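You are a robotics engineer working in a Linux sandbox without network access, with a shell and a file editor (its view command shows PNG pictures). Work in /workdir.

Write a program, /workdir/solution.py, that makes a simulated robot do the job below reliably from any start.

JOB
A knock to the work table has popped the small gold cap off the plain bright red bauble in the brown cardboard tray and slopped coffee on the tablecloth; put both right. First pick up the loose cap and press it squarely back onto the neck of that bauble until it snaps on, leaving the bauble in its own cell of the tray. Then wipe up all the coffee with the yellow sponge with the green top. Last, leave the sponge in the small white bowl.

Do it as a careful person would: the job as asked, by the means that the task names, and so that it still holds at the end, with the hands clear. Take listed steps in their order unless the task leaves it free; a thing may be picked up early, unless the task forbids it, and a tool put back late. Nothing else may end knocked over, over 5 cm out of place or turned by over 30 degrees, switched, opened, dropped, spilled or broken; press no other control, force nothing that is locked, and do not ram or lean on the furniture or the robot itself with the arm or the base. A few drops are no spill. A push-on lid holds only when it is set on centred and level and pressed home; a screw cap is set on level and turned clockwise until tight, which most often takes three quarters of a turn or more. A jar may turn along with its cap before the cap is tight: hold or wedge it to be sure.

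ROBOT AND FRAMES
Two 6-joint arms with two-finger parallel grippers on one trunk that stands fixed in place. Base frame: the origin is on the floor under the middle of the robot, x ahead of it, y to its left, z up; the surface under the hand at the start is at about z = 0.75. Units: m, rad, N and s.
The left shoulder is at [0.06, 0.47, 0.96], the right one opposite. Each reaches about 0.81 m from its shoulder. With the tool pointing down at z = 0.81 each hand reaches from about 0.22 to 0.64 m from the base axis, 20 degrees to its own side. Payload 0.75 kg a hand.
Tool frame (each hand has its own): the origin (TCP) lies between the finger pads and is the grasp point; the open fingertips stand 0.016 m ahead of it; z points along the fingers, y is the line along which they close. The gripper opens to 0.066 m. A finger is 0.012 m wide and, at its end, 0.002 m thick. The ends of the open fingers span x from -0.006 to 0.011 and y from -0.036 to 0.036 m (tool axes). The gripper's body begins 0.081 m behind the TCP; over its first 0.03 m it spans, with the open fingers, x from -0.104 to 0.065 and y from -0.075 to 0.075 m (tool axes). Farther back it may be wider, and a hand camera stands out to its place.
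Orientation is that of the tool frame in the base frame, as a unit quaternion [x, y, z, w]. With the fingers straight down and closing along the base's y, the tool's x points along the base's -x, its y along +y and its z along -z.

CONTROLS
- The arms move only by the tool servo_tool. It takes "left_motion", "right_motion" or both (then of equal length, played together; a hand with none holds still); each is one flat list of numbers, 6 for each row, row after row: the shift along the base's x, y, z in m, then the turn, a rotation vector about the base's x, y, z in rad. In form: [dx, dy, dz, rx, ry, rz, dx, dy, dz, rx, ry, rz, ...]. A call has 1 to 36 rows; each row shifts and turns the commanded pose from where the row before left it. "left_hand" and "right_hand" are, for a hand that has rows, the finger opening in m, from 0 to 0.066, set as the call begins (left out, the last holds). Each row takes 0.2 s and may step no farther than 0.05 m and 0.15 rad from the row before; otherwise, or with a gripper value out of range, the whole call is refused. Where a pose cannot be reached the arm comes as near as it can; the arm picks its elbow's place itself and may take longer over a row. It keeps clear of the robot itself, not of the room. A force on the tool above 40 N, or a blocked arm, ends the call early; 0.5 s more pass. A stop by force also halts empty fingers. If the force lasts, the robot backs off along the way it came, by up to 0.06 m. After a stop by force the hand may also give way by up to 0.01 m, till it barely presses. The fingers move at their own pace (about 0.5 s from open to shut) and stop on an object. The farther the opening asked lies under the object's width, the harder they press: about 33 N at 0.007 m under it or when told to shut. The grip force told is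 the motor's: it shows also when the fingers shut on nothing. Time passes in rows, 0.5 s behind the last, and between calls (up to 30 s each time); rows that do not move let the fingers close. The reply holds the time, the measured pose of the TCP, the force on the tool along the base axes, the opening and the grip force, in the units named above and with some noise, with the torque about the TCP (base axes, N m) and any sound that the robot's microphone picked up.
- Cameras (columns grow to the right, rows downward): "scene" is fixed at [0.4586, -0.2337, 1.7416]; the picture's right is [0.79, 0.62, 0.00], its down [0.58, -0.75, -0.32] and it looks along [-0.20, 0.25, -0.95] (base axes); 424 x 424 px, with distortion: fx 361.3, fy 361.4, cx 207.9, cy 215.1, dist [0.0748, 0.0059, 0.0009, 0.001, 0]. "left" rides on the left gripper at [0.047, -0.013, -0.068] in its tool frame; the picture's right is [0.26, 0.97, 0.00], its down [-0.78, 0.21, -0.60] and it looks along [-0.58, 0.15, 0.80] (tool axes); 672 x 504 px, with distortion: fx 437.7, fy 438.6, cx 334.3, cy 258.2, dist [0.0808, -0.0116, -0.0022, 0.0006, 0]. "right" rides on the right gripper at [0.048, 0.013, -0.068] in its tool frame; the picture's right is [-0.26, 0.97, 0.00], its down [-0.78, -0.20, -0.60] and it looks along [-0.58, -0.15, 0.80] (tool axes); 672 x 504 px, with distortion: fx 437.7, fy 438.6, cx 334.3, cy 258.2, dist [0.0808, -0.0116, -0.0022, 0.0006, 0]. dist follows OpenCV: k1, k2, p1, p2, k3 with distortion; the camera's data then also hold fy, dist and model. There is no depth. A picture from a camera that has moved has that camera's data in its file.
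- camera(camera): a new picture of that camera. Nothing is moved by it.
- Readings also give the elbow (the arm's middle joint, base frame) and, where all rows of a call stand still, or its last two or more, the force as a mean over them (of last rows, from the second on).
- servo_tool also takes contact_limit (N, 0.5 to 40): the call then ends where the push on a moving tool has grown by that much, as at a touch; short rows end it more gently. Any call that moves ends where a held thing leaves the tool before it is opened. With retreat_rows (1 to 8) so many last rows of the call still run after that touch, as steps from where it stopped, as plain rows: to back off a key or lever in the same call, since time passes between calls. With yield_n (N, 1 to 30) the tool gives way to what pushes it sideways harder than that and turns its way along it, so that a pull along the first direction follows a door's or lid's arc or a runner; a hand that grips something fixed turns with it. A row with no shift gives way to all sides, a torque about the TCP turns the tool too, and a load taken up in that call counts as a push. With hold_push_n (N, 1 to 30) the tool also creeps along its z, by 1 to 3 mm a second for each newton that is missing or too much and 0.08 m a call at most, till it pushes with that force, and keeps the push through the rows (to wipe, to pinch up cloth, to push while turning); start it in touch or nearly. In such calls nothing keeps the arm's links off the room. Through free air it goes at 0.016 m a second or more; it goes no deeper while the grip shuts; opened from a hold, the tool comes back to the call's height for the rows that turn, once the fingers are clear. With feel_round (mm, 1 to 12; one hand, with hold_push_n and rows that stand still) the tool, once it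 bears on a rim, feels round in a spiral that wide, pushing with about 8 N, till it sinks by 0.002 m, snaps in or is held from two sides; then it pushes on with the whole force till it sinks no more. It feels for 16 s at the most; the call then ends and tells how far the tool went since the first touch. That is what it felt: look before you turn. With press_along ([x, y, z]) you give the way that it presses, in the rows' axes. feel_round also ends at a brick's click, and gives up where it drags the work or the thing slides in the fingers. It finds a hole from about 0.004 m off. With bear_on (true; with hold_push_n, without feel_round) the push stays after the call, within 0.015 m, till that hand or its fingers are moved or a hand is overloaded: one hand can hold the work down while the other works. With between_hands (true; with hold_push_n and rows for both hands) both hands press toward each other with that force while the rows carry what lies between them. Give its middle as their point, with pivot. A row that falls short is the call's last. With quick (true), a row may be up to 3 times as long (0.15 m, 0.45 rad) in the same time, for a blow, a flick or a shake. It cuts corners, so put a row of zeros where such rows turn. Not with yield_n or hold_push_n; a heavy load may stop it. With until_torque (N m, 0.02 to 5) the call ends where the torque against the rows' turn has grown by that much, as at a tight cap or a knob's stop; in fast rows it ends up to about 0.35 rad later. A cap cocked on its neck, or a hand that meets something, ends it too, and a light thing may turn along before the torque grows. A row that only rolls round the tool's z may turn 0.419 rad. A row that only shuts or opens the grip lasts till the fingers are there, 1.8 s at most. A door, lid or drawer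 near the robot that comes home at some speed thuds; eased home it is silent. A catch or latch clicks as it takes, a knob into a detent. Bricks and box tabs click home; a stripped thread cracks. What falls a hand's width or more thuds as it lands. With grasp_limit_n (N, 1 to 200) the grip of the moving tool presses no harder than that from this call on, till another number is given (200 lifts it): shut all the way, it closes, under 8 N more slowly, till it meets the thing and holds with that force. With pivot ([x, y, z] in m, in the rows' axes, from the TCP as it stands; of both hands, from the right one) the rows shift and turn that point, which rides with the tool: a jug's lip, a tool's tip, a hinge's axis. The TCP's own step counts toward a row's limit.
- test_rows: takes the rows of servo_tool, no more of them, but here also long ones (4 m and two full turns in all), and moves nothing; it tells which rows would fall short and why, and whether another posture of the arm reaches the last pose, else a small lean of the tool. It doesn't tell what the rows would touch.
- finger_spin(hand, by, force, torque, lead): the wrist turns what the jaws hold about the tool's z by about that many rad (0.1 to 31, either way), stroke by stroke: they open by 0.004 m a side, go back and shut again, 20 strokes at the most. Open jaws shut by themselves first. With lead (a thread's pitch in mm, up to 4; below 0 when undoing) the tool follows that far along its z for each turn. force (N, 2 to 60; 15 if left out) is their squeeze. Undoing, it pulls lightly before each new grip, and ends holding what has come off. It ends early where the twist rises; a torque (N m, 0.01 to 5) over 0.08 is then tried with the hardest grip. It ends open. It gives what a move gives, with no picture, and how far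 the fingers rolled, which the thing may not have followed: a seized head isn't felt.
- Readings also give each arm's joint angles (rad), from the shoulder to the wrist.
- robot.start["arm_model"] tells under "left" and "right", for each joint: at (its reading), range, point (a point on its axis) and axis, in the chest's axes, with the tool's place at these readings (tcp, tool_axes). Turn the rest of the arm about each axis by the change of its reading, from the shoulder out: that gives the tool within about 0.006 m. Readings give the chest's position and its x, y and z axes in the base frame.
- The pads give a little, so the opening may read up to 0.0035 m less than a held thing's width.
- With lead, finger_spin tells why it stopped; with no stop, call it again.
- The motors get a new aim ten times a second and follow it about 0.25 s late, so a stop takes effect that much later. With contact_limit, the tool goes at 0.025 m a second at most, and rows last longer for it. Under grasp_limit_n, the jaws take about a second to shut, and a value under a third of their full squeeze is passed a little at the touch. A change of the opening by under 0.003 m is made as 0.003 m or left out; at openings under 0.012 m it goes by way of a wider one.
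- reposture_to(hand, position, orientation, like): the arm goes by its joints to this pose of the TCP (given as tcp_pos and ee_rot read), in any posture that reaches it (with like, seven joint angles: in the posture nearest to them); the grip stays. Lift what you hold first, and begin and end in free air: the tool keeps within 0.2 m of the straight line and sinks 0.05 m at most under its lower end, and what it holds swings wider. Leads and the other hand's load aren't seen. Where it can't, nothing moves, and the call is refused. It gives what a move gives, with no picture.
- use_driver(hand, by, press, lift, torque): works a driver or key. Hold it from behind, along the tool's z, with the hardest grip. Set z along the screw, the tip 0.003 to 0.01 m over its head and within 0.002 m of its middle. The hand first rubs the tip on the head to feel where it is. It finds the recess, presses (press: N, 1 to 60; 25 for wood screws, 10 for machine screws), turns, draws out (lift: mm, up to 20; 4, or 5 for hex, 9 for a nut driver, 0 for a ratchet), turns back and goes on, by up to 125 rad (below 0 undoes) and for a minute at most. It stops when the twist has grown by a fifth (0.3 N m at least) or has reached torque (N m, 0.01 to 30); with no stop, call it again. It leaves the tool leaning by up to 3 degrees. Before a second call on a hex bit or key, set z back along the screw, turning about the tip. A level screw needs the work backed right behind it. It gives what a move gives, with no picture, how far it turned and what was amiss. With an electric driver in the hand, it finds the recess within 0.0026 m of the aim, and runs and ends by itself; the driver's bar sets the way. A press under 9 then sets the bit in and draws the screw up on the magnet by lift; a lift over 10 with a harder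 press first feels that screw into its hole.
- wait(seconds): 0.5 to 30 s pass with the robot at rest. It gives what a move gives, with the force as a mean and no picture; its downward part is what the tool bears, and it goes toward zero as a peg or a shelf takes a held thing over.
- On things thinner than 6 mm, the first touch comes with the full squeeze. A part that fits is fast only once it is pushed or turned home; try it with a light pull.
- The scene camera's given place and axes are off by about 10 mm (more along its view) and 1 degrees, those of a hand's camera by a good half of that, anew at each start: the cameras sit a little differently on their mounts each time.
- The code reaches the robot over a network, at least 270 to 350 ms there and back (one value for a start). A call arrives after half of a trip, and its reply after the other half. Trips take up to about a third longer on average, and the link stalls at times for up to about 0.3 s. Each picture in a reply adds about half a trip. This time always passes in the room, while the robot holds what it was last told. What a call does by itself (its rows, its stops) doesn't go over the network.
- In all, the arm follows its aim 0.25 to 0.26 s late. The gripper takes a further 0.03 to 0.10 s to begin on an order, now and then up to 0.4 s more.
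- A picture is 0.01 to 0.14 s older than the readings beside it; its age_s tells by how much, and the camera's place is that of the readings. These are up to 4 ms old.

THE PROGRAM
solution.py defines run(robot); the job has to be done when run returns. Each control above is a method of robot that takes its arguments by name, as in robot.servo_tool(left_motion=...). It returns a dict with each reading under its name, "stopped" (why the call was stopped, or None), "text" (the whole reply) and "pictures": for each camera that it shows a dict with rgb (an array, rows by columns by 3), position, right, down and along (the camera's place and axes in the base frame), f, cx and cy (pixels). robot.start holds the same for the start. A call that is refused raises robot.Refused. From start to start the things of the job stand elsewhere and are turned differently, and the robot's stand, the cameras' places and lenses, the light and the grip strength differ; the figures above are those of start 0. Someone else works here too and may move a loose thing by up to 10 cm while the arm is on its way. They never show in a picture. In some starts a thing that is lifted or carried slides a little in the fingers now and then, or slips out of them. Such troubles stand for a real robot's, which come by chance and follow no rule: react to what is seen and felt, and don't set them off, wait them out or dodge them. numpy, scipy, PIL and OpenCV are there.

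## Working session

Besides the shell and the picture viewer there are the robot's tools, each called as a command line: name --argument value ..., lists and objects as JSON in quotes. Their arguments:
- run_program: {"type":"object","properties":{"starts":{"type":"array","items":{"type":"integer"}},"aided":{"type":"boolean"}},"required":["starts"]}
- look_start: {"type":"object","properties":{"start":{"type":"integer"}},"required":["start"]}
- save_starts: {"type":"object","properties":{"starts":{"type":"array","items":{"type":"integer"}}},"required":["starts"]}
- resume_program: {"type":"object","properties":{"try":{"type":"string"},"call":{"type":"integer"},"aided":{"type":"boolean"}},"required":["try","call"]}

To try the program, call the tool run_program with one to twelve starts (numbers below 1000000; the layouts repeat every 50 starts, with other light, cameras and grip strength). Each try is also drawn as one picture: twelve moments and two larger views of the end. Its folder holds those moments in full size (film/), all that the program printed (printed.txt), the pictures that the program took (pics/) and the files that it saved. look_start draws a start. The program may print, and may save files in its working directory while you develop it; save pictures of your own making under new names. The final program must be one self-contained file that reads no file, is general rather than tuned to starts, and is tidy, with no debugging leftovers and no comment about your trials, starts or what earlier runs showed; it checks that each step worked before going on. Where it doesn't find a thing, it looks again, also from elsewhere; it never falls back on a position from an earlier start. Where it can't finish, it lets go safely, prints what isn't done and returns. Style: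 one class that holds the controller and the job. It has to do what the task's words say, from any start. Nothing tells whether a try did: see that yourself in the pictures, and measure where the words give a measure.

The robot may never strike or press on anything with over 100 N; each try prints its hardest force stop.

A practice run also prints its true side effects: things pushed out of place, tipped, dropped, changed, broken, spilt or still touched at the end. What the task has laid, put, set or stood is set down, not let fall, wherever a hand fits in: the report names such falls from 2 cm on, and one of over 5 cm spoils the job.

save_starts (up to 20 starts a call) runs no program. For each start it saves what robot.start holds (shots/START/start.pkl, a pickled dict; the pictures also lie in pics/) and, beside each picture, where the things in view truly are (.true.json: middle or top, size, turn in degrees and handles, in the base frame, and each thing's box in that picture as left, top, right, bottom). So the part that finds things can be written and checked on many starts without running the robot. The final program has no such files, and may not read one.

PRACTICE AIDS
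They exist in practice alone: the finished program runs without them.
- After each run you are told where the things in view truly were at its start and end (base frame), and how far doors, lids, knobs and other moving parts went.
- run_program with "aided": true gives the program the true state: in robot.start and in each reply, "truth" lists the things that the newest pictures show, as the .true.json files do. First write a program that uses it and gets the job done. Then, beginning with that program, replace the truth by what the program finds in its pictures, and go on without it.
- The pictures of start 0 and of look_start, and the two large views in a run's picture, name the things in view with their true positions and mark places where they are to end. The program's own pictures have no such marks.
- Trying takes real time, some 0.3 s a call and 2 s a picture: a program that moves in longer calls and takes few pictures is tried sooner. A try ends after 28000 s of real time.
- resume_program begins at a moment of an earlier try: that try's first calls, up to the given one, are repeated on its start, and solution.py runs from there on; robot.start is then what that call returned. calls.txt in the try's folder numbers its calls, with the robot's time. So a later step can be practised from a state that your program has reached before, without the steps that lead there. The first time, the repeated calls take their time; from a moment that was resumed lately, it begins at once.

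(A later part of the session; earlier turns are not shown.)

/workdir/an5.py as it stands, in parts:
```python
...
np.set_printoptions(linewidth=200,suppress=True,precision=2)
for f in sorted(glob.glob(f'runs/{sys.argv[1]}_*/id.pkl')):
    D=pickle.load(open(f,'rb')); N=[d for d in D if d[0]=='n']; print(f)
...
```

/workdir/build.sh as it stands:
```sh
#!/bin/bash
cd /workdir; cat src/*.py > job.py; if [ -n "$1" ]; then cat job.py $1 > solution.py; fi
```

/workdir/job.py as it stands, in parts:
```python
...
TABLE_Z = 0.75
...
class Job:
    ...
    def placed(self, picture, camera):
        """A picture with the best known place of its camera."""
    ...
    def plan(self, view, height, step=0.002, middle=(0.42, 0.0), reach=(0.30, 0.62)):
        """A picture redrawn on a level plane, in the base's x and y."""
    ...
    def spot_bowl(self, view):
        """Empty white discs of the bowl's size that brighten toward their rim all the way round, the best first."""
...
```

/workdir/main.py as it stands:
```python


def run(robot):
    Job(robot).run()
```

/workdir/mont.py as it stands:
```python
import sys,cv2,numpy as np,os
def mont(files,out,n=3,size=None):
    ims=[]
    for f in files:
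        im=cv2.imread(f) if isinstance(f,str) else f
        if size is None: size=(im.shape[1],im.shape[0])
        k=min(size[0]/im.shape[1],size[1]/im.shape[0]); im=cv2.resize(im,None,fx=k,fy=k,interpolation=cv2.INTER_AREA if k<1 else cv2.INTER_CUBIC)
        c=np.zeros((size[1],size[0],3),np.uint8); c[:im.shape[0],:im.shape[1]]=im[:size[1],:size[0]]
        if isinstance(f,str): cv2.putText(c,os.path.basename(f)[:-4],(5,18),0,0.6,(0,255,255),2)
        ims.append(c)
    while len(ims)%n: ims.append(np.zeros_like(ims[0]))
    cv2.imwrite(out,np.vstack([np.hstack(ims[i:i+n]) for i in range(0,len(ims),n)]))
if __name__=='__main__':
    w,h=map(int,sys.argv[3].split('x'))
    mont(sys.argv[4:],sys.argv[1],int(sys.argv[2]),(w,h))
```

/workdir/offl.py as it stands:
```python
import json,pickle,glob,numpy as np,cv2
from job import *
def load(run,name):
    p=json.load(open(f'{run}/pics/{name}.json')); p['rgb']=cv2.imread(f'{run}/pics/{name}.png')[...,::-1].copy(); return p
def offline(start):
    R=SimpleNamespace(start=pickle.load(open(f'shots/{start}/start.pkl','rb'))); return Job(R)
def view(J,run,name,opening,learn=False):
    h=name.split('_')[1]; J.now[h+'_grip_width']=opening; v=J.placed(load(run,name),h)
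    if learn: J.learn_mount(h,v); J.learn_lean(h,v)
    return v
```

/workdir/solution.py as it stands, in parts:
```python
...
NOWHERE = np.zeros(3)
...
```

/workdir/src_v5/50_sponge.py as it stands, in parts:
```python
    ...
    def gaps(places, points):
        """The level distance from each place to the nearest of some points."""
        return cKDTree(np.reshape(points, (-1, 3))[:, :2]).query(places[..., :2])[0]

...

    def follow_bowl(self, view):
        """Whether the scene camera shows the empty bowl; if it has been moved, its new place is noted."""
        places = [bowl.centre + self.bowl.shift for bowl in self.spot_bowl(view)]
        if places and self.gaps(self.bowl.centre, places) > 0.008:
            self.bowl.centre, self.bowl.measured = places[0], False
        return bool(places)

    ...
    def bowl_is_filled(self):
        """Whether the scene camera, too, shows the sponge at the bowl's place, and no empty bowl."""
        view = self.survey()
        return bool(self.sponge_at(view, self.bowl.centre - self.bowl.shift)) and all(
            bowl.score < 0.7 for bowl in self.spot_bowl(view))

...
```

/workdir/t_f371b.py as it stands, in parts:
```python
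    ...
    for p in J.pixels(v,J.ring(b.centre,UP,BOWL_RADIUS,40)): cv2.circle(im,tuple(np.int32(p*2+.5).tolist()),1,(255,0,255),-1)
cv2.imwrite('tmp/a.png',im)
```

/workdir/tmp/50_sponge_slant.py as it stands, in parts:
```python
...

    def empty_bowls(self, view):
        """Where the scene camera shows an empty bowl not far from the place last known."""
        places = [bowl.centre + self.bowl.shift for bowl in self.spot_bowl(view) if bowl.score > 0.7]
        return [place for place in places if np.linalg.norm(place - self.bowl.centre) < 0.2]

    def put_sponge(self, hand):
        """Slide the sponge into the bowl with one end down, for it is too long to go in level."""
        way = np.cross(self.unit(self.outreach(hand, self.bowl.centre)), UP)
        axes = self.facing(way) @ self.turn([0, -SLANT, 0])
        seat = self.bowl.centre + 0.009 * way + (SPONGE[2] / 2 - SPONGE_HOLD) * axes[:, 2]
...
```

```bash
cd /workdir && cat > t_fp.py <<'E'
from offl import *
import os,sys
from multiprocessing import Pool
def one(d):
    J=offline(0)
    try: V=pickle.load(open(d+'/views.pkl','rb'))
    except Exception: return None
    S=[x[-1] for x in V if x[0]=='scene']
    if len(S)<3: return None
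    out=[]
    for v in (S[0],S[-1]):
        try: out.append([(b.centre[:2].round(2).tolist(),round(float(b.score),2)) for b in J.spot_bowl(v)])
        except Exception as e: return None
    return d,out
ds=sorted(os.path.dirname(f) for f in glob.glob('runs/0[3-9]*/views.pkl'))
with Pool(2) as p:
    R=[r for r in p.map(one,ds) if r]
print(len(R))
best=[o[0][0][1] for d,o in R if o[0]]
print('first score: min %.2f, 5%% %.2f, median %.2f, unseen %d'%(min(best),np.percentile(best,5),np.median(best),len(R)-len(best)))
for d,o in R:
    if len(o[0])!=1 or o[1]: print(d,o[0],'| end',o[1])
J=offline(0)
for s in range(50):
    v=J.placed(load(f'shots/{s}','000_scene'),'scene')
    T=json.load(open(f'shots/{s}/pics/000_scene.true.json'))
    T=T if isinstance(T,list) else T.get('things',T)
    bowl=[t for t in T if 'white bowl' in json.dumps(t)]
    c=None
    if bowl:
        c=next((np.array(val) for k,val in bowl[0].items() if k in('middle','top','centre')),None)
    B=J.spot_bowl(v)
    false=[(b.centre[:2].round(2).tolist(),round(float(b.score),2)) for b in B if c is None or np.linalg.norm(b.centre[:2]-c[:2])>.05]
    if false: print('shot',s,None if c is None else c.round(2),false,[round(float(b.score),2) for b in B])
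E
time python3 t_fp.py
```

```text
76
first score: min 0.69, 5% 0.72, median 0.89, unseen 1
runs/030_start37 [([0.33, -0.34], 0.96)] | end [([0.33, -0.34], 0.94)]
runs/031_start27 [([0.47, -0.28], 0.86)] | end [([0.47, -0.28], 0.86)]
runs/031_start37 [([0.33, -0.34], 0.96)] | end [([0.33, -0.34], 0.92)]
runs/032_start27 [] | end []
runs/040_start122 [([0.44, -0.25], 0.98)] | end [([0.44, -0.25], 0.72)]
runs/044_start122 [([0.44, -0.25], 0.98)] | end [([0.44, -0.25], 0.99)]
runs/044_start138 [([0.43, -0.31], 0.89)] | end [([0.44, -0.31], 0.81)]
runs/044_start20 [([0.43, -0.24], 0.9)] | end [([0.43, -0.24], 0.91)]
runs/044_start24 [([0.43, -0.33], 0.8)] | end [([0.39, -0.26], 0.96)]
runs/049_start232 [([0.43, -0.25], 0.92), ([0.41, -0.23], 0.64)] | end []
runs/051_start244 [([0.41, -0.19], 0.85)] | end [([0.41, -0.18], 0.86)]
runs/062_start315 [([0.41, -0.29], 0.9)] | end [([0.41, -0.29], 0.94)]
runs/070_start302 [([0.52, -0.31], 0.91)] | end [([0.52, -0.32], 0.9)]
shot 0 None [([0.5, -0.22], 0.95)] [0.95]
shot 1 None [([0.4, -0.26], 0.97)] [0.97]
shot 2 None [([0.53, -0.29], 0.82)] [0.82]
shot 3 None [([0.45, -0.26], 1.0)] [1.0]
shot 5 None [([0.45, -0.3], 0.84)] [0.84]
shot 6 None [([0.44, -0.18], 0.85)] [0.85]
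shot 7 None [([0.44, -0.29], 0.91)] [0.91]
shot 9 None [([0.46, -0.2], 0.9)] [0.9]
shot 11 None [([0.43, -0.4], 0.68)] [0.68]
shot 13 None [([0.49, -0.32], 0.82)] [0.82]
shot 18 None [([0.46, -0.26], 0.84)] [0.84]
shot 20 None [([0.43, -0.25], 0.89)] [0.89]
shot 23 None [([0.5, -0.25], 0.98)] [0.98]
shot 24 None [([0.43, -0.33], 0.89)] [0.89]
shot 25 None [([0.47, -0.34], 0.92)] [0.92]
shot 26 None [([0.44, -0.39], 0.81)] [0.81]
shot 27 None [([0.47, -0.28], 0.78)] [0.78]
shot 29 None [([0.49, -0.31], 0.87)] [0.87]
shot 31 None [([0.46, -0.26], 0.93)] [0.93]
shot 33 None [([0.48, -0.24], 0.8)] [0.8]
shot 34 None [([0.46, -0.3], 0.98)] [0.98]
shot 35 None [([0.48, -0.3], 0.96)] [0.96]
shot 36 None [([0.39, -0.28], 0.75)] [0.75]
shot 37 None [([0.33, -0.34], 0.71)] [0.71]
shot 39 None [([0.43, -0.36], 0.91)] [0.91]
shot 40 None [([0.37, -0.18], 0.8)] [0.8]
shot 41 None [([0.49, -0.24], 0.85)] [0.85]
shot 43 None [([0.49, -0.26], 0.83)] [0.83]
shot 45 None [([0.54, -0.23], 0.86)] [0.86]
shot 46 None [([0.52, -0.26], 0.78)] [0.78]
shot 47 None [([0.39, -0.22], 0.79)] [0.79]
shot 48 None [([0.39, -0.34], 0.85)] [0.85]
real	1m3.337s
user	1m36.830s
sys	0m13.049s
```

```bash
cd /workdir && python3 - <<'E'
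p='src/50_sponge.py'; s=open(p).read()
s=s.replace('''    def follow_bowl(self, view):
        """Whether the scene camera shows the empty bowl; if it has been moved, its new place is noted."""
        places = [bowl.centre + self.bowl.shift for bowl in self.spot_bowl(view)]
''','''    def empty_bowls(self, view):
        """What looks like an empty bowl to the scene camera and is near enough to be the known one, moved or not."""
        return [bowl for bowl in self.spot_bowl(view)
                if self.gaps(bowl.centre + self.bowl.shift, self.bowl.centre) < 0.15]

    def follow_bowl(self, view):
        """Whether the scene camera shows the empty bowl; if it has been moved, its new place is noted."""
        places = [bowl.centre + self.bowl.shift for bowl in self.empty_bowls(view)]
''')
s=s.replace('''            bowl.score < 0.7 for bowl in self.spot_bowl(view))''','''            bowl.score < 0.7 for bowl in self.empty_bowls(view))''')
open(p,'w').write(s)
E
./build.sh main.py && diff final_v5.py solution.py; awk 'length>120' solution.py | wc -l
cat > t_f371.py <<'E'
from offl import *
J=offline(21)
J.bowl=SimpleNamespace(centre=np.array([.403,-.246,.799]),shift=NOWHERE,measured=True)
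for name in ('138_scene','160_scene','162_scene'):
    v=J.placed(load('runs/089_start371',name),'scene')
    J.survey=lambda: v
    print(name,'filled',J.bowl_is_filled(),'empty bowl shows',J.follow_bowl(v),J.bowl.centre.round(3))
E
python3 t_f371.py; cp solution.py final_v6.py; cp -r src src_v6
```

```text
1554a1555,1559
>     def empty_bowls(self, view):
>         """What looks like an empty bowl to the scene camera and is near enough to be the known one, moved or not."""
>         return [bowl for bowl in self.spot_bowl(view)
>                 if self.gaps(bowl.centre + self.bowl.shift, self.bowl.centre) < 0.15]
> 
1557c1562
<         places = [bowl.centre + self.bowl.shift for bowl in self.spot_bowl(view)]
---
>         places = [bowl.centre + self.bowl.shift for bowl in self.empty_bowls(view)]
1663c1668
<             bowl.score < 0.7 for bowl in self.spot_bowl(view))
---
>             bowl.score < 0.7 for bowl in self.empty_bowls(view))
0
138_scene filled False empty bowl shows True [ 0.403 -0.246  0.799]
160_scene filled True empty bowl shows False [ 0.403 -0.246  0.799]
162_scene filled True empty bowl shows False [ 0.403 -0.246  0.799]
```

run_program --starts '[382,383,384,385,386,387,388,389,390,391,392,393]' --aided false

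```text
start 382: the program ran to its end; ended at 305 s after 134 calls; force stops 0; side effects: none; picture: runs/090_start382/film.png
truly, at the start (base frame, m): plain bauble middle [0.374, 0.278, 0.786], turned -90.0 degrees; sponge middle [0.273, -0.125, 0.766]; weighing bowl middle [0.442, -0.259, 0.774], turned 3.0 degrees; bauble cap middle [0.374, 0.134, 0.823], turned -90.0 degrees; bauble cap middle [0.374, 0.206, 0.823], turned -90.0 degrees; bauble cap middle [0.374, 0.062, 0.823], turned -90.0 degrees; bauble cap middle [0.446, 0.134, 0.823], turned -90.0 degrees; bauble cap middle [0.446, 0.206, 0.823], turned -90.0 degrees; plain bauble middle [0.374, 0.134, 0.786], turned -90.0 degrees; plain bauble middle [0.374, 0.206, 0.786], turned -90.0 degrees; plain bauble middle [0.374, 0.062, 0.786], turned -90.0 degrees; bauble cap middle [0.446, 0.278, 0.823], turned -90.0 degrees; plain bauble middle [0.446, 0.134, 0.786], turned -90.0 degrees; plain bauble middle [0.446, 0.206, 0.786], turned -90.0 degrees; bauble tray middle [0.41, 0.17, 0.764], turned -90.0 degrees; plain bauble middle [0.446, 0.278, 0.786], turned -90.0 degrees
truly, at the end (base frame, m): plain bauble middle [0.373, 0.278, 0.786], turned -90.0 degrees; sponge middle [0.454, -0.253, 0.8]; weighing bowl middle [0.442, -0.259, 0.774], turned 3.0 degrees; bauble cap middle [0.372, 0.278, 0.823], turned -90.0 degrees; bauble cap middle [0.446, 0.278, 0.823], turned -90.0 degrees; bauble cap middle [0.374, 0.206, 0.823], turned -90.0 degrees; plain bauble middle [0.446, 0.278, 0.786], turned -90.0 degrees; rubber stamp middle [0.54, -0.39, 0.789], turned -90.0 degrees; plain bauble middle [0.374, 0.206, 0.786], turned -90.0 degrees; bauble cap middle [0.446, 0.206,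 0.823], turned -90.0 degrees; gift card middle [0.545, -0.51, 0.75], turned -90.0 degrees; cash box key middle [0.52, -0.723, 0.79], turned to 0.0 degrees (shut 0.0, open 90.0); plain bauble middle [0.446, 0.206, 0.786], turned -90.0 degrees; bauble cap middle [0.374, 0.134, 0.823], turned -90.0 degrees
truly, parts that move: kitchen scale tare button slides from 0 (shut) to 2 (open) mm: -0 at the start, -0 to -0 on the way, -0 at the end; heat press switch slides from 0 (shut) to 14 (open) mm: 0 at the start, 0 to 0 on the way, 0 at the end; turntable switch slides from 0 (shut) to 14 (open) mm: 0 at the start, 0 to 0 on the way, 0 at the end; turntable plate turns from 0 (shut) to 360 (open) degrees: 0 at the start, 0 to 0 on the way, 0 at the end; cash box lid turns from 0 (shut) to 105 (open) degrees: -0 at the start, -0 to -0 on the way, -0 at the end; cash box key turns from 0 (shut) to 90 (open) degrees: 0 at the start, 0 to 0 on the way, 0 at the end
Done: cap on, coffee wiped up, sponge in the bowl.

start 383: the program ran to its end; ended at 330 s after 145 calls; force stops 0; side effects: none; picture: runs/090_start383/film.png
truly, at the start (base frame, m): plain bauble middle [0.374, 0.328, 0.786], turned -90.0 degrees; sponge middle [0.317, -0.2, 0.766]; weighing bowl middle [0.474, -0.233, 0.774], turned 89.0 degrees; bauble cap middle [0.374, 0.256, 0.823], turned -90.0 degrees; bauble cap middle [0.446, 0.256, 0.823], turned -90.0 degrees; bauble cap middle [0.374, 0.184, 0.823], turned -90.0 degrees; bauble cap middle [0.446, 0.184, 0.823], turned -90.0 degrees; bauble cap middle [0.446, 0.328, 0.823], turned -90.0 degrees; plain bauble middle [0.374, 0.256, 0.786], turned -90.0 degrees; bauble cap middle [0.374, 0.112, 0.823], turned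 -90.0 degrees; engraver switch middle [0.634, 0.337, 0.95], slid to 0.0 (shut 0.0, open 0.014); plain bauble middle [0.446, 0.256, 0.786], turned -90.0 degrees; plain bauble middle [0.374, 0.184, 0.786], turned -90.0 degrees; plain bauble middle [0.446, 0.184, 0.786], turned -90.0 degrees; plain bauble middle [0.446, 0.328, 0.786], turned -90.0 degrees; bauble tray middle [0.41, 0.22, 0.764], turned -90.0 degrees
truly, at the end (base frame, m): plain bauble middle [0.375, 0.328, 0.786], turned -90.0 degrees; sponge middle [0.487, -0.227, 0.8]; weighing bowl middle [0.474, -0.234, 0.774], turned 88.0 degrees; bauble cap middle [0.376, 0.329, 0.823], turned -90.0 degrees; bauble cap middle [0.446, 0.328, 0.823], turned -90.0 degrees; bauble cap middle [0.374, 0.256, 0.823], turned -90.0 degrees; plain bauble middle [0.446, 0.328, 0.786], turned -90.0 degrees; plain bauble middle [0.374, 0.256, 0.786], turned -90.0 degrees; bauble cap middle [0.446, 0.256, 0.823], turned -90.0 degrees; plain bauble middle [0.446, 0.256, 0.786], turned -90.0 degrees; bauble cap middle [0.374, 0.184, 0.823], turned -90.0 degrees; white print blank middle [0.545, 0.51, 0.751], turned -90.0 degrees; cash box key middle [0.52, -0.673, 0.79], turned to 0.0 degrees (shut 0.0, open 90.0); gift card middle [0.545, -0.46, 0.75], turned -90.0 degrees; rubber stamp middle [0.54, -0.34, 0.789], turned -90.0 degrees; plain bauble middle [0.374, 0.184, 0.786], turned -90.0 degrees
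truly, parts that move: engraver switch slides from 0 (shut) to 14 (open) mm: 0 at the start, 0 to 0 on the way, 0 at the end; kitchen scale tare button slides from 0 (shut) to 2 (open) mm: -0 at the start, -0 to -0 on the way, -0 at the end; heat press switch slides from 0 (shut) to 14 (open) mm: 0 at the start, 0 to 0 on the way, 0 at the end; turntable switch slides from 0 (shut) to 14 (open) mm: 0 at the start, 0 to 0 on the way, 0 at the end; turntable plate turns from 0 (shut) to 360 (open) degrees: 0 at the start, 0 to 0 on the way, 0 at the end; cash box key turns from 0 (shut) to 90 (open) degrees: 0 at the start, 0 to 0 on the way, 0 at the end; cash box lid turns from 0 (shut) to 105 (open) degrees: -0 at the start, -0 to -0 on the way, -0 at the end
Done: cap on, coffee wiped up, sponge in the bowl.

start 384: the program ran to its end; ended at 268 s after 115 calls; force stops 0; side effects: none; picture: runs/090_start384/film.png
truly, at the start (base frame, m): plain bauble middle [0.374, 0.278, 0.786], turned -90.0 degrees; sponge middle [0.284, -0.365, 0.766]; weighing bowl middle [0.459, -0.317, 0.774], turned -86.0 degrees; bauble cap middle [0.374, 0.134, 0.823], turned -90.0 degrees; bauble cap middle [0.374, 0.062, 0.823], turned -90.0 degrees; bauble cap middle [0.374, 0.206, 0.823], turned -90.0 degrees; bauble cap middle [0.446, 0.134, 0.823], turned -90.0 degrees; plain bauble middle [0.374, 0.134, 0.786], turned -90.0 degrees; plain bauble middle [0.374, 0.062, 0.786], turned -90.0 degrees; bauble cap middle [0.446, 0.206, 0.823], turned -90.0 degrees; plain bauble middle [0.374, 0.206, 0.786], turned -90.0 degrees; plain bauble middle [0.446, 0.134, 0.786], turned -90.0 degrees; plain bauble middle [0.446, 0.206, 0.786], turned -90.0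 degrees; bauble tray middle [0.41, 0.17, 0.764], turned -90.0 degrees; bauble cap middle [0.29, 0.02, 0.759], turned -90.0 degrees; bauble cap middle [0.446, 0.278, 0.823], turned -90.0 degrees
truly, at the end (base frame, m): plain bauble middle [0.373, 0.278, 0.786], turned -90.0 degrees; sponge middle [0.471, -0.311, 0.8]; weighing bowl middle [0.459, -0.317, 0.774], turned -86.0 degrees; bauble cap middle [0.372, 0.279, 0.823], turned -90.0 degrees; bauble cap middle [0.446, 0.278, 0.823], turned -90.0 degrees; bauble cap middle [0.374, 0.206, 0.823], turned -90.0 degrees; plain bauble middle [0.446, 0.278, 0.786], turned -90.0 degrees; rubber stamp middle [0.54, -0.39, 0.789], turned -90.0 degrees; plain bauble middle [0.374, 0.206, 0.786], turned -90.0 degrees; white print blank middle [0.545, 0.46, 0.751], turned -90.0 degrees; gift card middle [0.545, -0.51, 0.75], turned -90.0 degrees; bauble cap middle [0.446, 0.206, 0.823], turned -90.0 degrees; cash box key middle [0.52, -0.723, 0.79], turned to 0.0 degrees (shut 0.0, open 90.0); plain bauble middle [0.446, 0.206, 0.786], turned -90.0 degrees; engraver switch middle [0.634, 0.287, 0.95], slid to 0.0 (shut 0.0, open 0.014)
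truly, parts that move: kitchen scale tare button slides from 0 (shut) to 2 (open) mm: -0 at the start, -0 to -0 on the way, -0 at the end; engraver switch slides from 0 (shut) to 14 (open) mm: 0 at the start, 0 to 0 on the way, 0 at the end; turntable switch slides from 0 (shut) to 14 (open) mm: 0 at the start, 0 to 0 on the way, 0 at the end; turntable plate turns from 0 (shut) to 360 (open) degrees: 0 at the start, 0 to 0 on the way, 0 at the end; cash box lid turns from 0 (shut) to 105 (open) degrees: -0 at the start, -0 to -0 on the way, -0 at the end; cash box key turns from 0 (shut) to 90 (open) degrees: 0 at the start, 0 to 0 on the way, 0 at the end
Done: cap on, coffee wiped up, sponge in the bowl.

start 385: the program ran to its end; ended at 297 s after 136 calls; force stops 0; side effects: none; picture: runs/090_start385/film.png
truly, at the start (base frame, m): plain bauble middle [0.374, 0.278, 0.786], turned -90.0 degrees; sponge middle [0.331, -0.382, 0.766]; weighing bowl middle [0.473, -0.296, 0.774], turned -90.0 degrees; bauble cap middle [0.374, 0.062, 0.823], turned -90.0 degrees; bauble cap middle [0.374, 0.134, 0.823], turned -90.0 degrees; plain bauble middle [0.374, 0.062, 0.786], turned -90.0 degrees; bauble cap middle [0.374, 0.206, 0.823], turned -90.0 degrees; plain bauble middle [0.374, 0.134, 0.786], turned -90.0 degrees; bauble cap middle [0.446, 0.134, 0.823], turned -90.0 degrees; bauble cap middle [0.29, 0.02, 0.759], turned -90.0 degrees; kitchen scale tare button middle [0.539, -0.155, 0.769], slid to -0.0 (shut 0.0, open 0.002); plain bauble middle [0.374, 0.206, 0.786], turned -90.0 degrees; bauble cap middle [0.446, 0.206, 0.823], turned -90.0 degrees; plain bauble middle [0.446, 0.134, 0.786], turned -90.0 degrees; bauble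 tray middle [0.41, 0.17, 0.764], turned -90.0 degrees; plain bauble middle [0.446, 0.206, 0.786], turned -90.0 degrees
truly, at the end (base frame, m): plain bauble middle [0.374, 0.278, 0.786], turned -90.0 degrees; sponge middle [0.486, -0.292, 0.8]; weighing bowl middle [0.473, -0.296, 0.774], turned -90.0 degrees; bauble cap middle [0.373, 0.279, 0.823], turned -90.0 degrees; bauble cap middle [0.446, 0.278, 0.823], turned -90.0 degrees; bauble cap middle [0.374, 0.206, 0.823], turned -90.0 degrees; plain bauble middle [0.446, 0.278, 0.786], turned -90.0 degrees; rubber stamp middle [0.54, -0.39, 0.789], turned -90.0 degrees; gift card middle [0.545, -0.51, 0.75], turned -90.0 degrees; white print blank middle [0.545, 0.46, 0.751], turned -90.0 degrees; plain bauble middle [0.374, 0.206, 0.786], turned -90.0 degrees; bauble cap middle [0.446, 0.206, 0.823], turned -90.0 degrees; plain bauble middle [0.446, 0.206, 0.786], turned -90.0 degrees
truly, parts that move: kitchen scale tare button slides from 0 (shut) to 2 (open) mm: -0 at the start, -0 to -0 on the way, -0 at the end; turntable switch slides from 0 (shut) to 14 (open) mm: 0 at the start, 0 to 0 on the way, 0 at the end; turntable plate turns from 0 (shut) to 360 (open) degrees: 0 at the start, 0 to 0 on the way, 0 at the end; cash box lid turns from 0 (shut) to 105 (open) degrees: -0 at the start, -0 to -0 on the way, -0 at the end
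Done: cap on, coffee wiped up, sponge in the bowl.

start 386: the program ran to its end; ended at 527 s after 251 calls; force stops 0; side effects: none; picture: runs/090_start386/film.png
truly, at the start (base frame, m): plain bauble middle [0.324, 0.278, 0.786], turned -90.0 degrees; sponge middle [0.254, -0.352, 0.766]; weighing bowl middle [0.393, -0.268, 0.774], turned -142.0 degrees; bauble cap middle [0.324, 0.134, 0.823], turned -90.0 degrees; bauble cap middle [0.324, 0.206, 0.823], turned -90.0 degrees; bauble cap middle [0.396, 0.134, 0.823], turned -90.0 degrees; bauble cap middle [0.324, 0.062, 0.823], turned -90.0 degrees; bauble cap middle [0.396, 0.206, 0.823], turned -90.0 degrees; plain bauble middle [0.324, 0.134, 0.786], turned -90.0 degrees; plain bauble middle [0.324, 0.206, 0.786], turned -90.0 degrees; plain bauble middle [0.396, 0.134, 0.786], turned -90.0 degrees; plain bauble middle [0.324, 0.062, 0.786], turned -90.0 degrees; bauble cap middle [0.396, 0.278, 0.823], turned -90.0 degrees; plain bauble middle [0.396, 0.206, 0.786], turned -90.0 degrees; bauble tray middle [0.36, 0.17, 0.764], turned -90.0 degrees; plain bauble middle [0.396, 0.278, 0.786], turned -90.0 degrees
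truly, at the end (base frame, m): plain bauble middle [0.328, 0.28, 0.786], turned -80.0 degrees; sponge middle [0.404, -0.26, 0.8]; weighing bowl middle [0.393, -0.268, 0.774], turned -142.0 degrees; bauble cap middle [0.325, 0.281, 0.823], turned -63.0 degrees; bauble cap middle [0.397, 0.278, 0.823], turned -90.0 degrees; rubber stamp middle [0.49, -0.39, 0.789], turned -90.0 degrees; plain bauble middle [0.397, 0.278, 0.786], turned -90.0 degrees; bauble cap middle [0.325, 0.207, 0.823], turned -90.0 degrees; white print blank middle [0.495, 0.46, 0.751], turned -90.0 degrees; gift card middle [0.495, -0.51, 0.75], turned -90.0 degrees; bauble cap middle [0.397, 0.206, 0.823], turned -90.0 degrees; cash box key middle [0.47, -0.723, 0.79], turned to 0.0 degrees (shut 0.0, open 90.0); plain bauble middle [0.325, 0.207, 0.786], turned -90.0 degrees; engraver switch middle [0.584, 0.287, 0.95], slid to 0.0 (shut 0.0, open 0.014); plain bauble middle [0.397, 0.206, 0.786], turned -90.0 degrees; cash box lid middle [0.549, -0.725, 0.826], turned to -0.0 degrees (shut 0.0, open 105.0)
truly, parts that move: kitchen scale tare button slides from 0 (shut) to 2 (open) mm: -0 at the start, -0 to -0 on the way, -0 at the end; engraver switch slides from 0 (shut) to 14 (open) mm: 0 at the start, 0 to 0 on the way, 0 at the end; cash box lid turns from 0 (shut) to 105 (open) degrees: -0 at the start, -0 to -0 on the way, -0 at the end; heat press lid turns from 0 (shut) to 65 (open) degrees: 65 at the start, 65 to 65 on the way, 65 at the end; turntable switch slides from 0 (shut) to 14 (open) mm: 0 at the start, 0 to 0 on the way, 0 at the end; turntable plate turns from 0 (shut) to 360 (open) degrees: 0 at the start, 0 to 0 on the way, 0 at the end; cash box key turns from 0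 (shut) to 90 (open) degrees: 0 at the start, 0 to 0 on the way, 0 at the end
Done: cap on, coffee wiped up, sponge in the bowl.

start 387: the program ran to its end; ended at 324 s after 147 calls; force stops 0; side effects: none; picture: runs/090_start387/film.png
truly, at the start (base frame, m): plain bauble middle [0.324, 0.278, 0.786], turned -90.0 degrees; sponge middle [0.28, -0.212, 0.766]; weighing bowl middle [0.316, -0.322, 0.774], turned 2.0 degrees; bauble cap middle [0.324, 0.134, 0.823], turned -90.0 degrees; bauble cap middle [0.324, 0.062, 0.823], turned -90.0 degrees; bauble cap middle [0.324, 0.206, 0.823], turned -90.0 degrees; bauble cap middle [0.396, 0.134, 0.823], turned -90.0 degrees; plain bauble middle [0.324, 0.134, 0.786], turned -90.0 degrees; bauble cap middle [0.396, 0.206, 0.823], turned -90.0 degrees; plain bauble middle [0.324, 0.062, 0.786], turned -90.0 degrees; plain bauble middle [0.324, 0.206, 0.786], turned -90.0 degrees; plain bauble middle [0.396, 0.134, 0.786], turned -90.0 degrees; bauble cap middle [0.396, 0.278, 0.823], turned -90.0 degrees; plain bauble middle [0.396, 0.206, 0.786], turned -90.0 degrees; kitchen scale tare button middle [0.489, -0.155, 0.769], slid to -0.0 (shut 0.0, open 0.002); bauble cap middle [0.24, 0.02, 0.759], turned -90.0 degrees
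truly, at the end (base frame, m): plain bauble middle [0.323, 0.278, 0.786], turned -90.0 degrees; sponge middle [0.328, -0.315, 0.8]; weighing bowl middle [0.316, -0.322, 0.774], turned 2.0 degrees; bauble cap middle [0.323, 0.278, 0.823], turned -90.0 degrees; bauble cap middle [0.396, 0.278, 0.823], turned -90.0 degrees; heat press switch middle [0.484, 0.577, 0.771], slid to 0.0 (shut 0.0, open 0.014); plain bauble middle [0.396, 0.278, 0.786], turned -90.0 degrees; rubber stamp middle [0.49, -0.39, 0.789], turned -90.0 degrees; bauble cap middle [0.324, 0.206, 0.823], turned -90.0 degrees; white print blank middle [0.495, 0.46, 0.751], turned -90.0 degrees; gift card middle [0.495, -0.51, 0.75], turned -90.0 degrees; bauble cap middle [0.396, 0.206, 0.823], turned -90.0 degrees; cash box key middle [0.47, -0.723, 0.79], turned to 0.0 degrees (shut 0.0, open 90.0); plain bauble middle [0.324, 0.206, 0.786], turned -90.0 degrees; engraver switch middle [0.584, 0.287, 0.95], slid to 0.0 (shut 0.0, open 0.014); start key middle [0.63, 0.34, 0.987], slid to -0.0 (shut 0.0, open 0.002)
truly, parts that move: kitchen scale tare button slides from 0 (shut) to 2 (open) mm: -0 at the start, -0 to -0 on the way, -0 at the end; engraver switch slides from 0 (shut) to 14 (open) mm: 0 at the start, 0 to 0 on the way, 0 at the end; start key slides from 0 (shut) to 2 (open) mm: -0 at the start, -0 to -0 on the way, -0 at the end; cash box lid turns from 0 (shut) to 105 (open) degrees: -0 at the start, -0 to -0 on the way, -0 at the end; heat press lid turns from 0 (shut) to 65 (open) degrees: 65 at the start, 65 to 65 on the way, 65 at the end; heat press switch slides from 0 (shut) to 14 (open) mm: 0 at the start, 0 to 0 on the way, 0 at the end; turntable switch slides from 0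 (shut) to 14 (open) mm: 0 at the start, 0 to 0 on the way, 0 at the end; turntable plate turns from 0 (shut) to 360 (open) degrees: 0 at the start, 0 to 0 on the way, 0 at the end
Done: cap on, coffee wiped up, sponge in the bowl.

start 388: the program ran to its end; ended at 273 s after 123 calls; force stops 0; side effects: none; picture: runs/090_start388/film.png
truly, at the start (base frame, m): plain bauble middle [0.374, 0.278, 0.786], turned -90.0 degrees; sponge middle [0.3, -0.349, 0.766]; weighing bowl middle [0.442, -0.301, 0.774], turned 99.0 degrees; bauble cap middle [0.374, 0.134, 0.823], turned -90.0 degrees; bauble cap middle [0.374, 0.206, 0.823], turned -90.0 degrees; bauble cap middle [0.446, 0.134, 0.823], turned -90.0 degrees; bauble cap middle [0.446, 0.206, 0.823], turned -90.0 degrees; bauble cap middle [0.374, 0.062, 0.823], turned -90.0 degrees; plain bauble middle [0.374, 0.134, 0.786], turned -90.0 degrees; plain bauble middle [0.374, 0.206, 0.786], turned -90.0 degrees; plain bauble middle [0.446, 0.134, 0.786], turned -90.0 degrees; bauble cap middle [0.446, 0.278, 0.823], turned -90.0 degrees; plain bauble middle [0.446, 0.206, 0.786], turned -90.0 degrees; plain bauble middle [0.374, 0.062, 0.786], turned -90.0 degrees; bauble tray middle [0.41, 0.17, 0.764], turned -90.0 degrees; plain bauble middle [0.446, 0.278, 0.786], turned -90.0 degrees
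truly, at the end (base frame, m): plain bauble middle [0.373, 0.279, 0.786], turned -90.0 degrees; sponge middle [0.455, -0.298, 0.801]; weighing bowl middle [0.442, -0.301, 0.774], turned 99.0 degrees; bauble cap middle [0.372, 0.279, 0.823], turned -90.0 degrees; bauble cap middle [0.446, 0.278, 0.823], turned -90.0 degrees; bauble cap middle [0.374, 0.206, 0.823], turned -90.0 degrees; plain bauble middle [0.446, 0.278, 0.786], turned -90.0 degrees; rubber stamp middle [0.54, -0.39, 0.789], turned -90.0 degrees; plain bauble middle [0.374, 0.206, 0.786], turned -90.0 degrees; gift card middle [0.545, -0.51, 0.75], turned -90.0 degrees; bauble cap middle [0.446, 0.206, 0.823], turned -90.0 degrees; cash box key middle [0.52, -0.723, 0.79], turned to 0.0 degrees (shut 0.0, open 90.0); plain bauble middle [0.446, 0.206, 0.786], turned -90.0 degrees; engraver switch middle [0.634, 0.287, 0.95], slid to 0.0 (shut 0.0, open 0.014)
truly, parts that move: kitchen scale tare button slides from 0 (shut) to 2 (open) mm: -0 at the start, -0 to -0 on the way, -0 at the end; cash box key turns from 0 (shut) to 90 (open) degrees: 0 at the start, 0 to 0 on the way, 0 at the end; engraver switch slides from 0 (shut) to 14 (open) mm: 0 at the start, 0 to 0 on the way, 0 at the end; turntable switch slides from 0 (shut) to 14 (open) mm: 0 at the start, 0 to 0 on the way, 0 at the end; turntable plate turns from 0 (shut) to 360 (open) degrees: 0 at the start, 0 to 0 on the way, 0 at the end; cash box lid turns from 0 (shut) to 105 (open) degrees: -0 at the start, -0 to -0 on the way, -0 at the end
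Done: cap on, coffee wiped up, sponge in the bowl.

start 389: the program ran to its end; ended at 256 s after 112 calls; force stops 0; side effects: none; picture: runs/090_start389/film.png
truly, at the start (base frame, m): plain bauble middle [0.374, 0.278, 0.786], turned -90.0 degrees; sponge middle [0.277, -0.375, 0.766]; weighing bowl middle [0.437, -0.38, 0.774], turned -128.0 degrees; bauble cap middle [0.374, 0.134, 0.823], turned -90.0 degrees; bauble cap middle [0.374, 0.062, 0.823], turned -90.0 degrees; bauble cap middle [0.374, 0.206, 0.823], turned -90.0 degrees; bauble cap middle [0.446, 0.134, 0.823], turned -90.0 degrees; plain bauble middle [0.374, 0.134, 0.786], turned -90.0 degrees; plain bauble middle [0.374, 0.062, 0.786], turned -90.0 degrees; bauble cap middle [0.446, 0.206, 0.823], turned -90.0 degrees; plain bauble middle [0.374, 0.206, 0.786], turned -90.0 degrees; plain bauble middle [0.446, 0.134, 0.786], turned -90.0 degrees; plain bauble middle [0.446, 0.206, 0.786], turned -90.0 degrees; bauble cap middle [0.29, 0.02, 0.759], turned -90.0 degrees; bauble tray middle [0.41, 0.17, 0.764], turned -90.0 degrees; bauble cap middle [0.446, 0.278, 0.823], turned -90.0 degrees
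truly, at the end (base frame, m): plain bauble middle [0.375, 0.278, 0.786], turned -90.0 degrees; sponge middle [0.452, -0.378, 0.8]; weighing bowl middle [0.437, -0.38, 0.774], turned -128.0 degrees; bauble cap middle [0.376, 0.278, 0.823], turned -90.0 degrees; bauble cap middle [0.446, 0.278, 0.823], turned -90.0 degrees; bauble cap middle [0.374, 0.206, 0.823], turned -90.0 degrees; plain bauble middle [0.446, 0.278, 0.786], turned -90.0 degrees; rubber stamp middle [0.54, -0.39, 0.789], turned -90.0 degrees; gift card middle [0.545, -0.51, 0.75], turned -90.0 degrees; white print blank middle [0.545, 0.46, 0.751], turned -90.0 degrees; plain bauble middle [0.374, 0.206, 0.786], turned -90.0 degrees; bauble cap middle [0.446, 0.206, 0.823], turned -90.0 degrees; plain bauble middle [0.446, 0.206, 0.786], turned -90.0 degrees; engraver switch middle [0.634, 0.287, 0.95], slid to 0.0 (shut 0.0, open 0.014)
truly, parts that move: kitchen scale tare button slides from 0 (shut) to 2 (open) mm: -0 at the start, -0 to -0 on the way, -0 at the end; engraver switch slides from 0 (shut) to 14 (open) mm: 0 at the start, 0 to 0 on the way, 0 at the end; turntable switch slides from 0 (shut) to 14 (open) mm: 0 at the start, 0 to 0 on the way, 0 at the end; cash box lid turns from 0 (shut) to 105 (open) degrees: -0 at the start, -0 to -0 on the way, -0 at the end; turntable plate turns from 0 (shut) to 360 (open) degrees: 0 at the start, 0 to 0 on the way, 0 at the end
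Done: cap on, coffee wiped up, sponge in the bowl.

start 390: the program ran to its end; ended at 309 s after 133 calls; force stops 0; side effects: none; picture: runs/090_start390/film.png
truly, at the start (base frame, m): plain bauble middle [0.324, 0.328, 0.786], turned -90.0 degrees; sponge middle [0.329, -0.324, 0.766]; weighing bowl middle [0.367, -0.184, 0.774], turned -122.0 degrees; bauble cap middle [0.324, 0.184, 0.823], turned -90.0 degrees; bauble cap middle [0.396, 0.184, 0.823], turned -90.0 degrees; bauble cap middle [0.324, 0.256, 0.823], turned -90.0 degrees; bauble cap middle [0.396, 0.256, 0.823], turned -90.0 degrees; bauble cap middle [0.324, 0.112, 0.823], turned -90.0 degrees; bauble cap middle [0.396, 0.328, 0.823], turned -90.0 degrees; plain bauble middle [0.324, 0.184, 0.786], turned -90.0 degrees; plain bauble middle [0.396, 0.184, 0.786], turned -90.0 degrees; plain bauble middle [0.324, 0.256, 0.786], turned -90.0 degrees; plain bauble middle [0.396, 0.256, 0.786], turned -90.0 degrees; plain bauble middle [0.324, 0.112, 0.786], turned -90.0 degrees; bauble tray middle [0.36, 0.22, 0.764], turned -90.0 degrees; plain bauble middle [0.396, 0.328, 0.786], turned -90.0 degrees
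truly, at the end (base frame, m): plain bauble middle [0.321, 0.328, 0.786], turned -91.0 degrees; sponge middle [0.378, -0.177, 0.8]; weighing bowl middle [0.367, -0.184, 0.774], turned -122.0 degrees; bauble cap middle [0.329, 0.328, 0.823], turned -90.0 degrees; bauble cap middle [0.396, 0.328, 0.823], turned -90.0 degrees; bauble cap middle [0.324, 0.256, 0.823], turned -90.0 degrees; plain bauble middle [0.395, 0.328, 0.786], turned -90.0 degrees; bauble cap middle [0.396, 0.256, 0.823], turned -90.0 degrees; plain bauble middle [0.324, 0.256, 0.786], turned -90.0 degrees; engraver switch middle [0.584, 0.337, 0.95], slid to 0.0 (shut 0.0, open 0.014); white print blank middle [0.495, 0.51, 0.751], turned -90.0 degrees; cash box key middle [0.47, -0.673, 0.79], turned to 0.0 degrees (shut 0.0, open 90.0); plain bauble middle [0.396, 0.256, 0.786], turned -90.0 degrees; gift card middle [0.495, -0.46, 0.75], turned -90.0 degrees; rubber stamp middle [0.49, -0.34, 0.789], turned -90.0 degrees; bauble cap middle [0.324, 0.184, 0.823], turned -90.0 degrees
truly, parts that move: kitchen scale tare button slides from 0 (shut) to 2 (open) mm: -0 at the start, -0 to -0 on the way, -0 at the end; engraver switch slides from 0 (shut) to 14 (open) mm: 0 at the start, 0 to 0 on the way, 0 at the end; cash box key turns from 0 (shut) to 90 (open) degrees: 0 at the start, 0 to 0 on the way, 0 at the end; cash box lid turns from 0 (shut) to 105 (open) degrees: -0 at the start, -0 to -0 on the way, -0 at the end; turntable switch slides from 0 (shut) to 14 (open) mm: 0 at the start, 0 to 0 on the way, 0 at the end; turntable plate turns from 0 (shut) to 360 (open) degrees: 0 at the start, 0 to 0 on the way, 0 at the end
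Done: cap on, coffee wiped up, sponge in the bowl.

start 391: the program ran to its end; ended at 295 s after 134 calls; force stops 0; side effects: none; picture: runs/090_start391/film.png
truly, at the start (base frame, m): plain bauble middle [0.424, 0.278, 0.786], turned -90.0 degrees; sponge middle [0.332, -0.201, 0.766]; weighing bowl middle [0.489, -0.249, 0.774], turned 91.0 degrees; bauble cap middle [0.424, 0.134, 0.823], turned -90.0 degrees; bauble cap middle [0.424, 0.206, 0.823], turned -90.0 degrees; bauble cap middle [0.424, 0.062, 0.823], turned -90.0 degrees; plain bauble middle [0.424, 0.134, 0.786], turned -90.0 degrees; plain bauble middle [0.424, 0.206, 0.786], turned -90.0 degrees; bauble cap middle [0.496, 0.134, 0.823], turned -90.0 degrees; bauble cap middle [0.496, 0.206, 0.823], turned -90.0 degrees; plain bauble middle [0.424, 0.062, 0.786], turned -90.0 degrees; bauble cap middle [0.496, 0.278, 0.823], turned -90.0 degrees; kitchen scale tare button middle [0.589, -0.155, 0.769], slid to -0.0 (shut 0.0, open 0.002); plain bauble middle [0.496, 0.134, 0.786], turned -90.0 degrees; bauble cap middle [0.34, 0.02, 0.759], turned -90.0 degrees; plain bauble middle [0.496, 0.206, 0.786], turned -90.0 degrees
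truly, at the end (base frame, m): plain bauble middle [0.424, 0.279, 0.786], turned -90.0 degrees; sponge middle [0.5, -0.241, 0.8]; weighing bowl middle [0.489, -0.249, 0.774], turned 91.0 degrees; bauble cap middle [0.425, 0.28, 0.823], turned -90.0 degrees; bauble cap middle [0.496, 0.278, 0.823], turned -90.0 degrees; bauble cap middle [0.424, 0.206, 0.823], turned -90.0 degrees; plain bauble middle [0.496, 0.278, 0.786], turned -90.0 degrees; plain bauble middle [0.424, 0.206, 0.786], turned -90.0 degrees; rubber stamp middle [0.59, -0.39, 0.789], turned -90.0 degrees
truly, parts that move: kitchen scale tare button slides from 0 (shut) to 2 (open) mm: -0 at the start, -0 to -0 on the way, -0 at the end; turntable switch slides from 0 (shut) to 14 (open) mm: 0 at the start, 0 to 0 on the way, 0 at the end; turntable plate turns from 0 (shut) to 360 (open) degrees: 0 at the start, 0 to 0 on the way, 0 at the end; cash box lid turns from 0 (shut) to 105 (open) degrees: -0 at the start, -0 to -0 on the way, -0 at the end
Done: cap on, coffee wiped up, sponge in the bowl.

start 392: the program ran to its end; ended at 295 s after 134 calls; force stops 0; side effects: none; picture: runs/090_start392/film.png
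truly, at the start (base frame, m): plain bauble middle [0.424, 0.328, 0.786], turned -90.0 degrees; sponge middle [0.323, -0.081, 0.766]; weighing bowl middle [0.445, -0.225, 0.774], turned -163.0 degrees; bauble cap middle [0.424, 0.256, 0.823], turned -90.0 degrees; bauble cap middle [0.424, 0.112, 0.823], turned -90.0 degrees; bauble cap middle [0.424, 0.184, 0.823], turned -90.0 degrees; bauble cap middle [0.34, 0.07, 0.759], turned -90.0 degrees; plain bauble middle [0.424, 0.112, 0.786], turned -90.0 degrees; bauble cap middle [0.496, 0.256, 0.823], turned -90.0 degrees; bauble cap middle [0.496, 0.184, 0.823], turned -90.0 degrees; plain bauble middle [0.424, 0.256, 0.786], turned -90.0 degrees; bauble cap middle [0.496, 0.328, 0.823], turned -90.0 degrees; plain bauble middle [0.424, 0.184, 0.786], turned -90.0 degrees; kitchen scale tare button middle [0.589, -0.105, 0.769], slid to -0.0 (shut 0.0, open 0.002); plain bauble middle [0.496, 0.256, 0.786], turned -90.0 degrees; plain bauble middle [0.496, 0.184, 0.786], turned -90.0 degrees
truly, at the end (base frame, m): plain bauble middle [0.423, 0.328, 0.786], turned -90.0 degrees; sponge middle [0.457, -0.217, 0.8]; weighing bowl middle [0.445, -0.225, 0.774], turned -163.0 degrees; bauble cap middle [0.421, 0.328, 0.823], turned -90.0 degrees; bauble cap middle [0.496, 0.328, 0.823], turned -90.0 degrees; bauble cap middle [0.424, 0.256, 0.823], turned -90.0 degrees; plain bauble middle [0.496, 0.328, 0.786], turned -90.0 degrees; plain bauble middle [0.424, 0.256, 0.786], turned -90.0 degrees; bauble cap middle [0.496, 0.256, 0.823], turned -90.0 degrees; bauble cap middle [0.424, 0.184, 0.823], turned -90.0 degrees; plain bauble middle [0.496, 0.256, 0.786], turned -90.0 degrees; cash box key middle [0.57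, -0.673, 0.79], turned to 0.0 degrees (shut 0.0, open 90.0); plain bauble middle [0.424, 0.184, 0.786], turned -90.0 degrees
truly, parts that move: kitchen scale tare button slides from 0 (shut) to 2 (open) mm: -0 at the start, -0 to -0 on the way, -0 at the end; turntable switch slides from 0 (shut) to 14 (open) mm: 0 at the start, 0 to 0 on the way, 0 at the end; turntable plate turns from 0 (shut) to 360 (open) degrees: 0 at the start, 0 to 0 on the way, 0 at the end; cash box key turns from 0 (shut) to 90 (open) degrees: 0 at the start, 0 to 0 on the way, 0 at the end
Done: cap on, coffee wiped up, sponge in the bowl.

start 393: the program ran to its end; ended at 320 s after 138 calls; force stops 0; side effects: none; picture: runs/090_start393/film.png
truly, at the start (base frame, m): plain bauble middle [0.424, 0.328, 0.786], turned -90.0 degrees; sponge middle [0.375, -0.331, 0.766]; weighing bowl middle [0.496, -0.267, 0.774], turned 90.0 degrees; bauble cap middle [0.424, 0.112, 0.823], turned -90.0 degrees; bauble cap middle [0.424, 0.184, 0.823], turned -90.0 degrees; bauble cap middle [0.424, 0.256, 0.823], turned -90.0 degrees; plain bauble middle [0.424, 0.112, 0.786], turned -90.0 degrees; plain bauble middle [0.424, 0.184, 0.786], turned -90.0 degrees; bauble cap middle [0.496, 0.184, 0.823], turned -90.0 degrees; bauble cap middle [0.34, 0.07, 0.759], turned -90.0 degrees; plain bauble middle [0.424, 0.256, 0.786], turned -90.0 degrees; bauble cap middle [0.496, 0.256, 0.823], turned -90.0 degrees; plain bauble middle [0.496, 0.184, 0.786], turned -90.0 degrees; bauble tray middle [0.46, 0.22, 0.764], turned -90.0 degrees; plain bauble middle [0.496, 0.256, 0.786], turned -90.0 degrees; bauble cap middle [0.496, 0.328, 0.823], turned -90.0 degrees
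truly, at the end (base frame, m): plain bauble middle [0.421, 0.329, 0.786], turned -90.0 degrees; sponge middle [0.507, -0.26, 0.8]; weighing bowl middle [0.496, -0.267, 0.774], turned 90.0 degrees; bauble cap middle [0.419, 0.33, 0.823], turned -107.0 degrees; bauble cap middle [0.496, 0.328, 0.823], turned -90.0 degrees; bauble cap middle [0.424, 0.256, 0.823], turned -90.0 degrees; plain bauble middle [0.496, 0.328, 0.786], turned -90.0 degrees; plain bauble middle [0.424, 0.256, 0.786], turned -90.0 degrees; bauble cap middle [0.496, 0.256, 0.823], turned -90.0 degrees; bauble cap middle [0.424, 0.184, 0.823], turned -90.0 degrees; plain bauble middle [0.496, 0.256, 0.786], turned -90.0 degrees; cash box key middle [0.57, -0.673, 0.79], turned to 0.0 degrees (shut 0.0, open 90.0); plain bauble middle [0.424, 0.184, 0.786], turned -90.0 degrees; heat press switch middle [0.584, 0.627, 0.771], slid to 0.0 (shut 0.0, open 0.014)
truly, parts that move: kitchen scale tare button slides from 0 (shut) to 2 (open) mm: -0 at the start, -0 to -0 on the way, -0 at the end; turntable switch slides from 0 (shut) to 14 (open) mm: 0 at the start, 0 to 0 on the way, 0 at the end; heat press switch slides from 0 (shut) to 14 (open) mm: 0 at the start, 0 to 0 on the way, 0 at the end; turntable plate turns from 0 (shut) to 360 (open) degrees: 0 at the start, 0 to 0 on the way, 0 at the end; cash box lid turns from 0 (shut) to 105 (open) degrees: -0 at the start, -0 to -0 on the way, -0 at the end; cash box key turns from 0 (shut) to 90 (open) degrees: 0 at the start, 0 to 0 on the way, 0 at the end
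Done: cap on, coffee wiped up, sponge in the bowl.
```

```bash
cd /workdir && cat > t_end.py <<'E'
from offl import *
import os,sys
from mont import mont
J=offline(0); ims=[]; caps=[]
for d in sorted(glob.glob(f'runs/{sys.argv[1]}_*')):
    names=sorted(os.path.basename(f)[:-4] for f in glob.glob(d+'/pics/*_scene.png'))
    row=[]
    for n in (names[1],names[-1]):
        v=J.placed(load(d,n),'scene')
        p=J.plan(v,TABLE_Z,0.002,(0.40,-0.03),(0.22,0.44))
        im=np.uint8(np.clip(np.dstack([p.blue,p.green,p.red])*255,0,255))*p.seen[...,None]
        im=np.ascontiguousarray(im[::-1,::-1]); cv2.putText(im,d[-3:]+' '+n[:3],(4,14),0,.5,(0,0,255),2); row.append(im)
    ims+=row
mont(ims,'tmp/a.png',4,(440,220))
E
python3 t_end.py 090; ls runs/090_start386/pics | grep png | tr '\n' ' '
```

```text
000_left.png 000_right.png 000_scene.png 005_scene.png 008_left.png 010_left.png 013_left.png 017_scene.png 020_left.png 022_left.png 030_left.png 039_left.png 042_left.png 049_left.png 052_left.png 059_left.png 061_left.png 068_left.png 070_left.png 080_left.png 083_left.png 085_left.png 099_left.png 101_left.png 103_left.png 106_left.png 109_left.png 112_left.png 114_left.png 125_left.png 134_left.png 138_scene.png 140_left.png 142_left.png 149_left.png 155_left.png 157_left.png 171_left.png 173_left.png 191_left.png 193_left.png 196_scene.png 198_right.png 200_scene.png 202_scene.png 204_right.png 207_right.png 210_right.png 213_scene.png 214_scene.png 216_scene.png 218_right.png 220_right.png 223_right.png 229_right.png 232_right.png 233_right.png 235_right.png 238_right.png 242_right.png 243_right.png 245_right.png 248_right.png 250_right.png 254_right.png 264_right.png 266_scene.png 267_right.png 268_scene.png 274_right.png 275_right.png 279_right.png 287_right.png 289_right.png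 291_scene.png 
```

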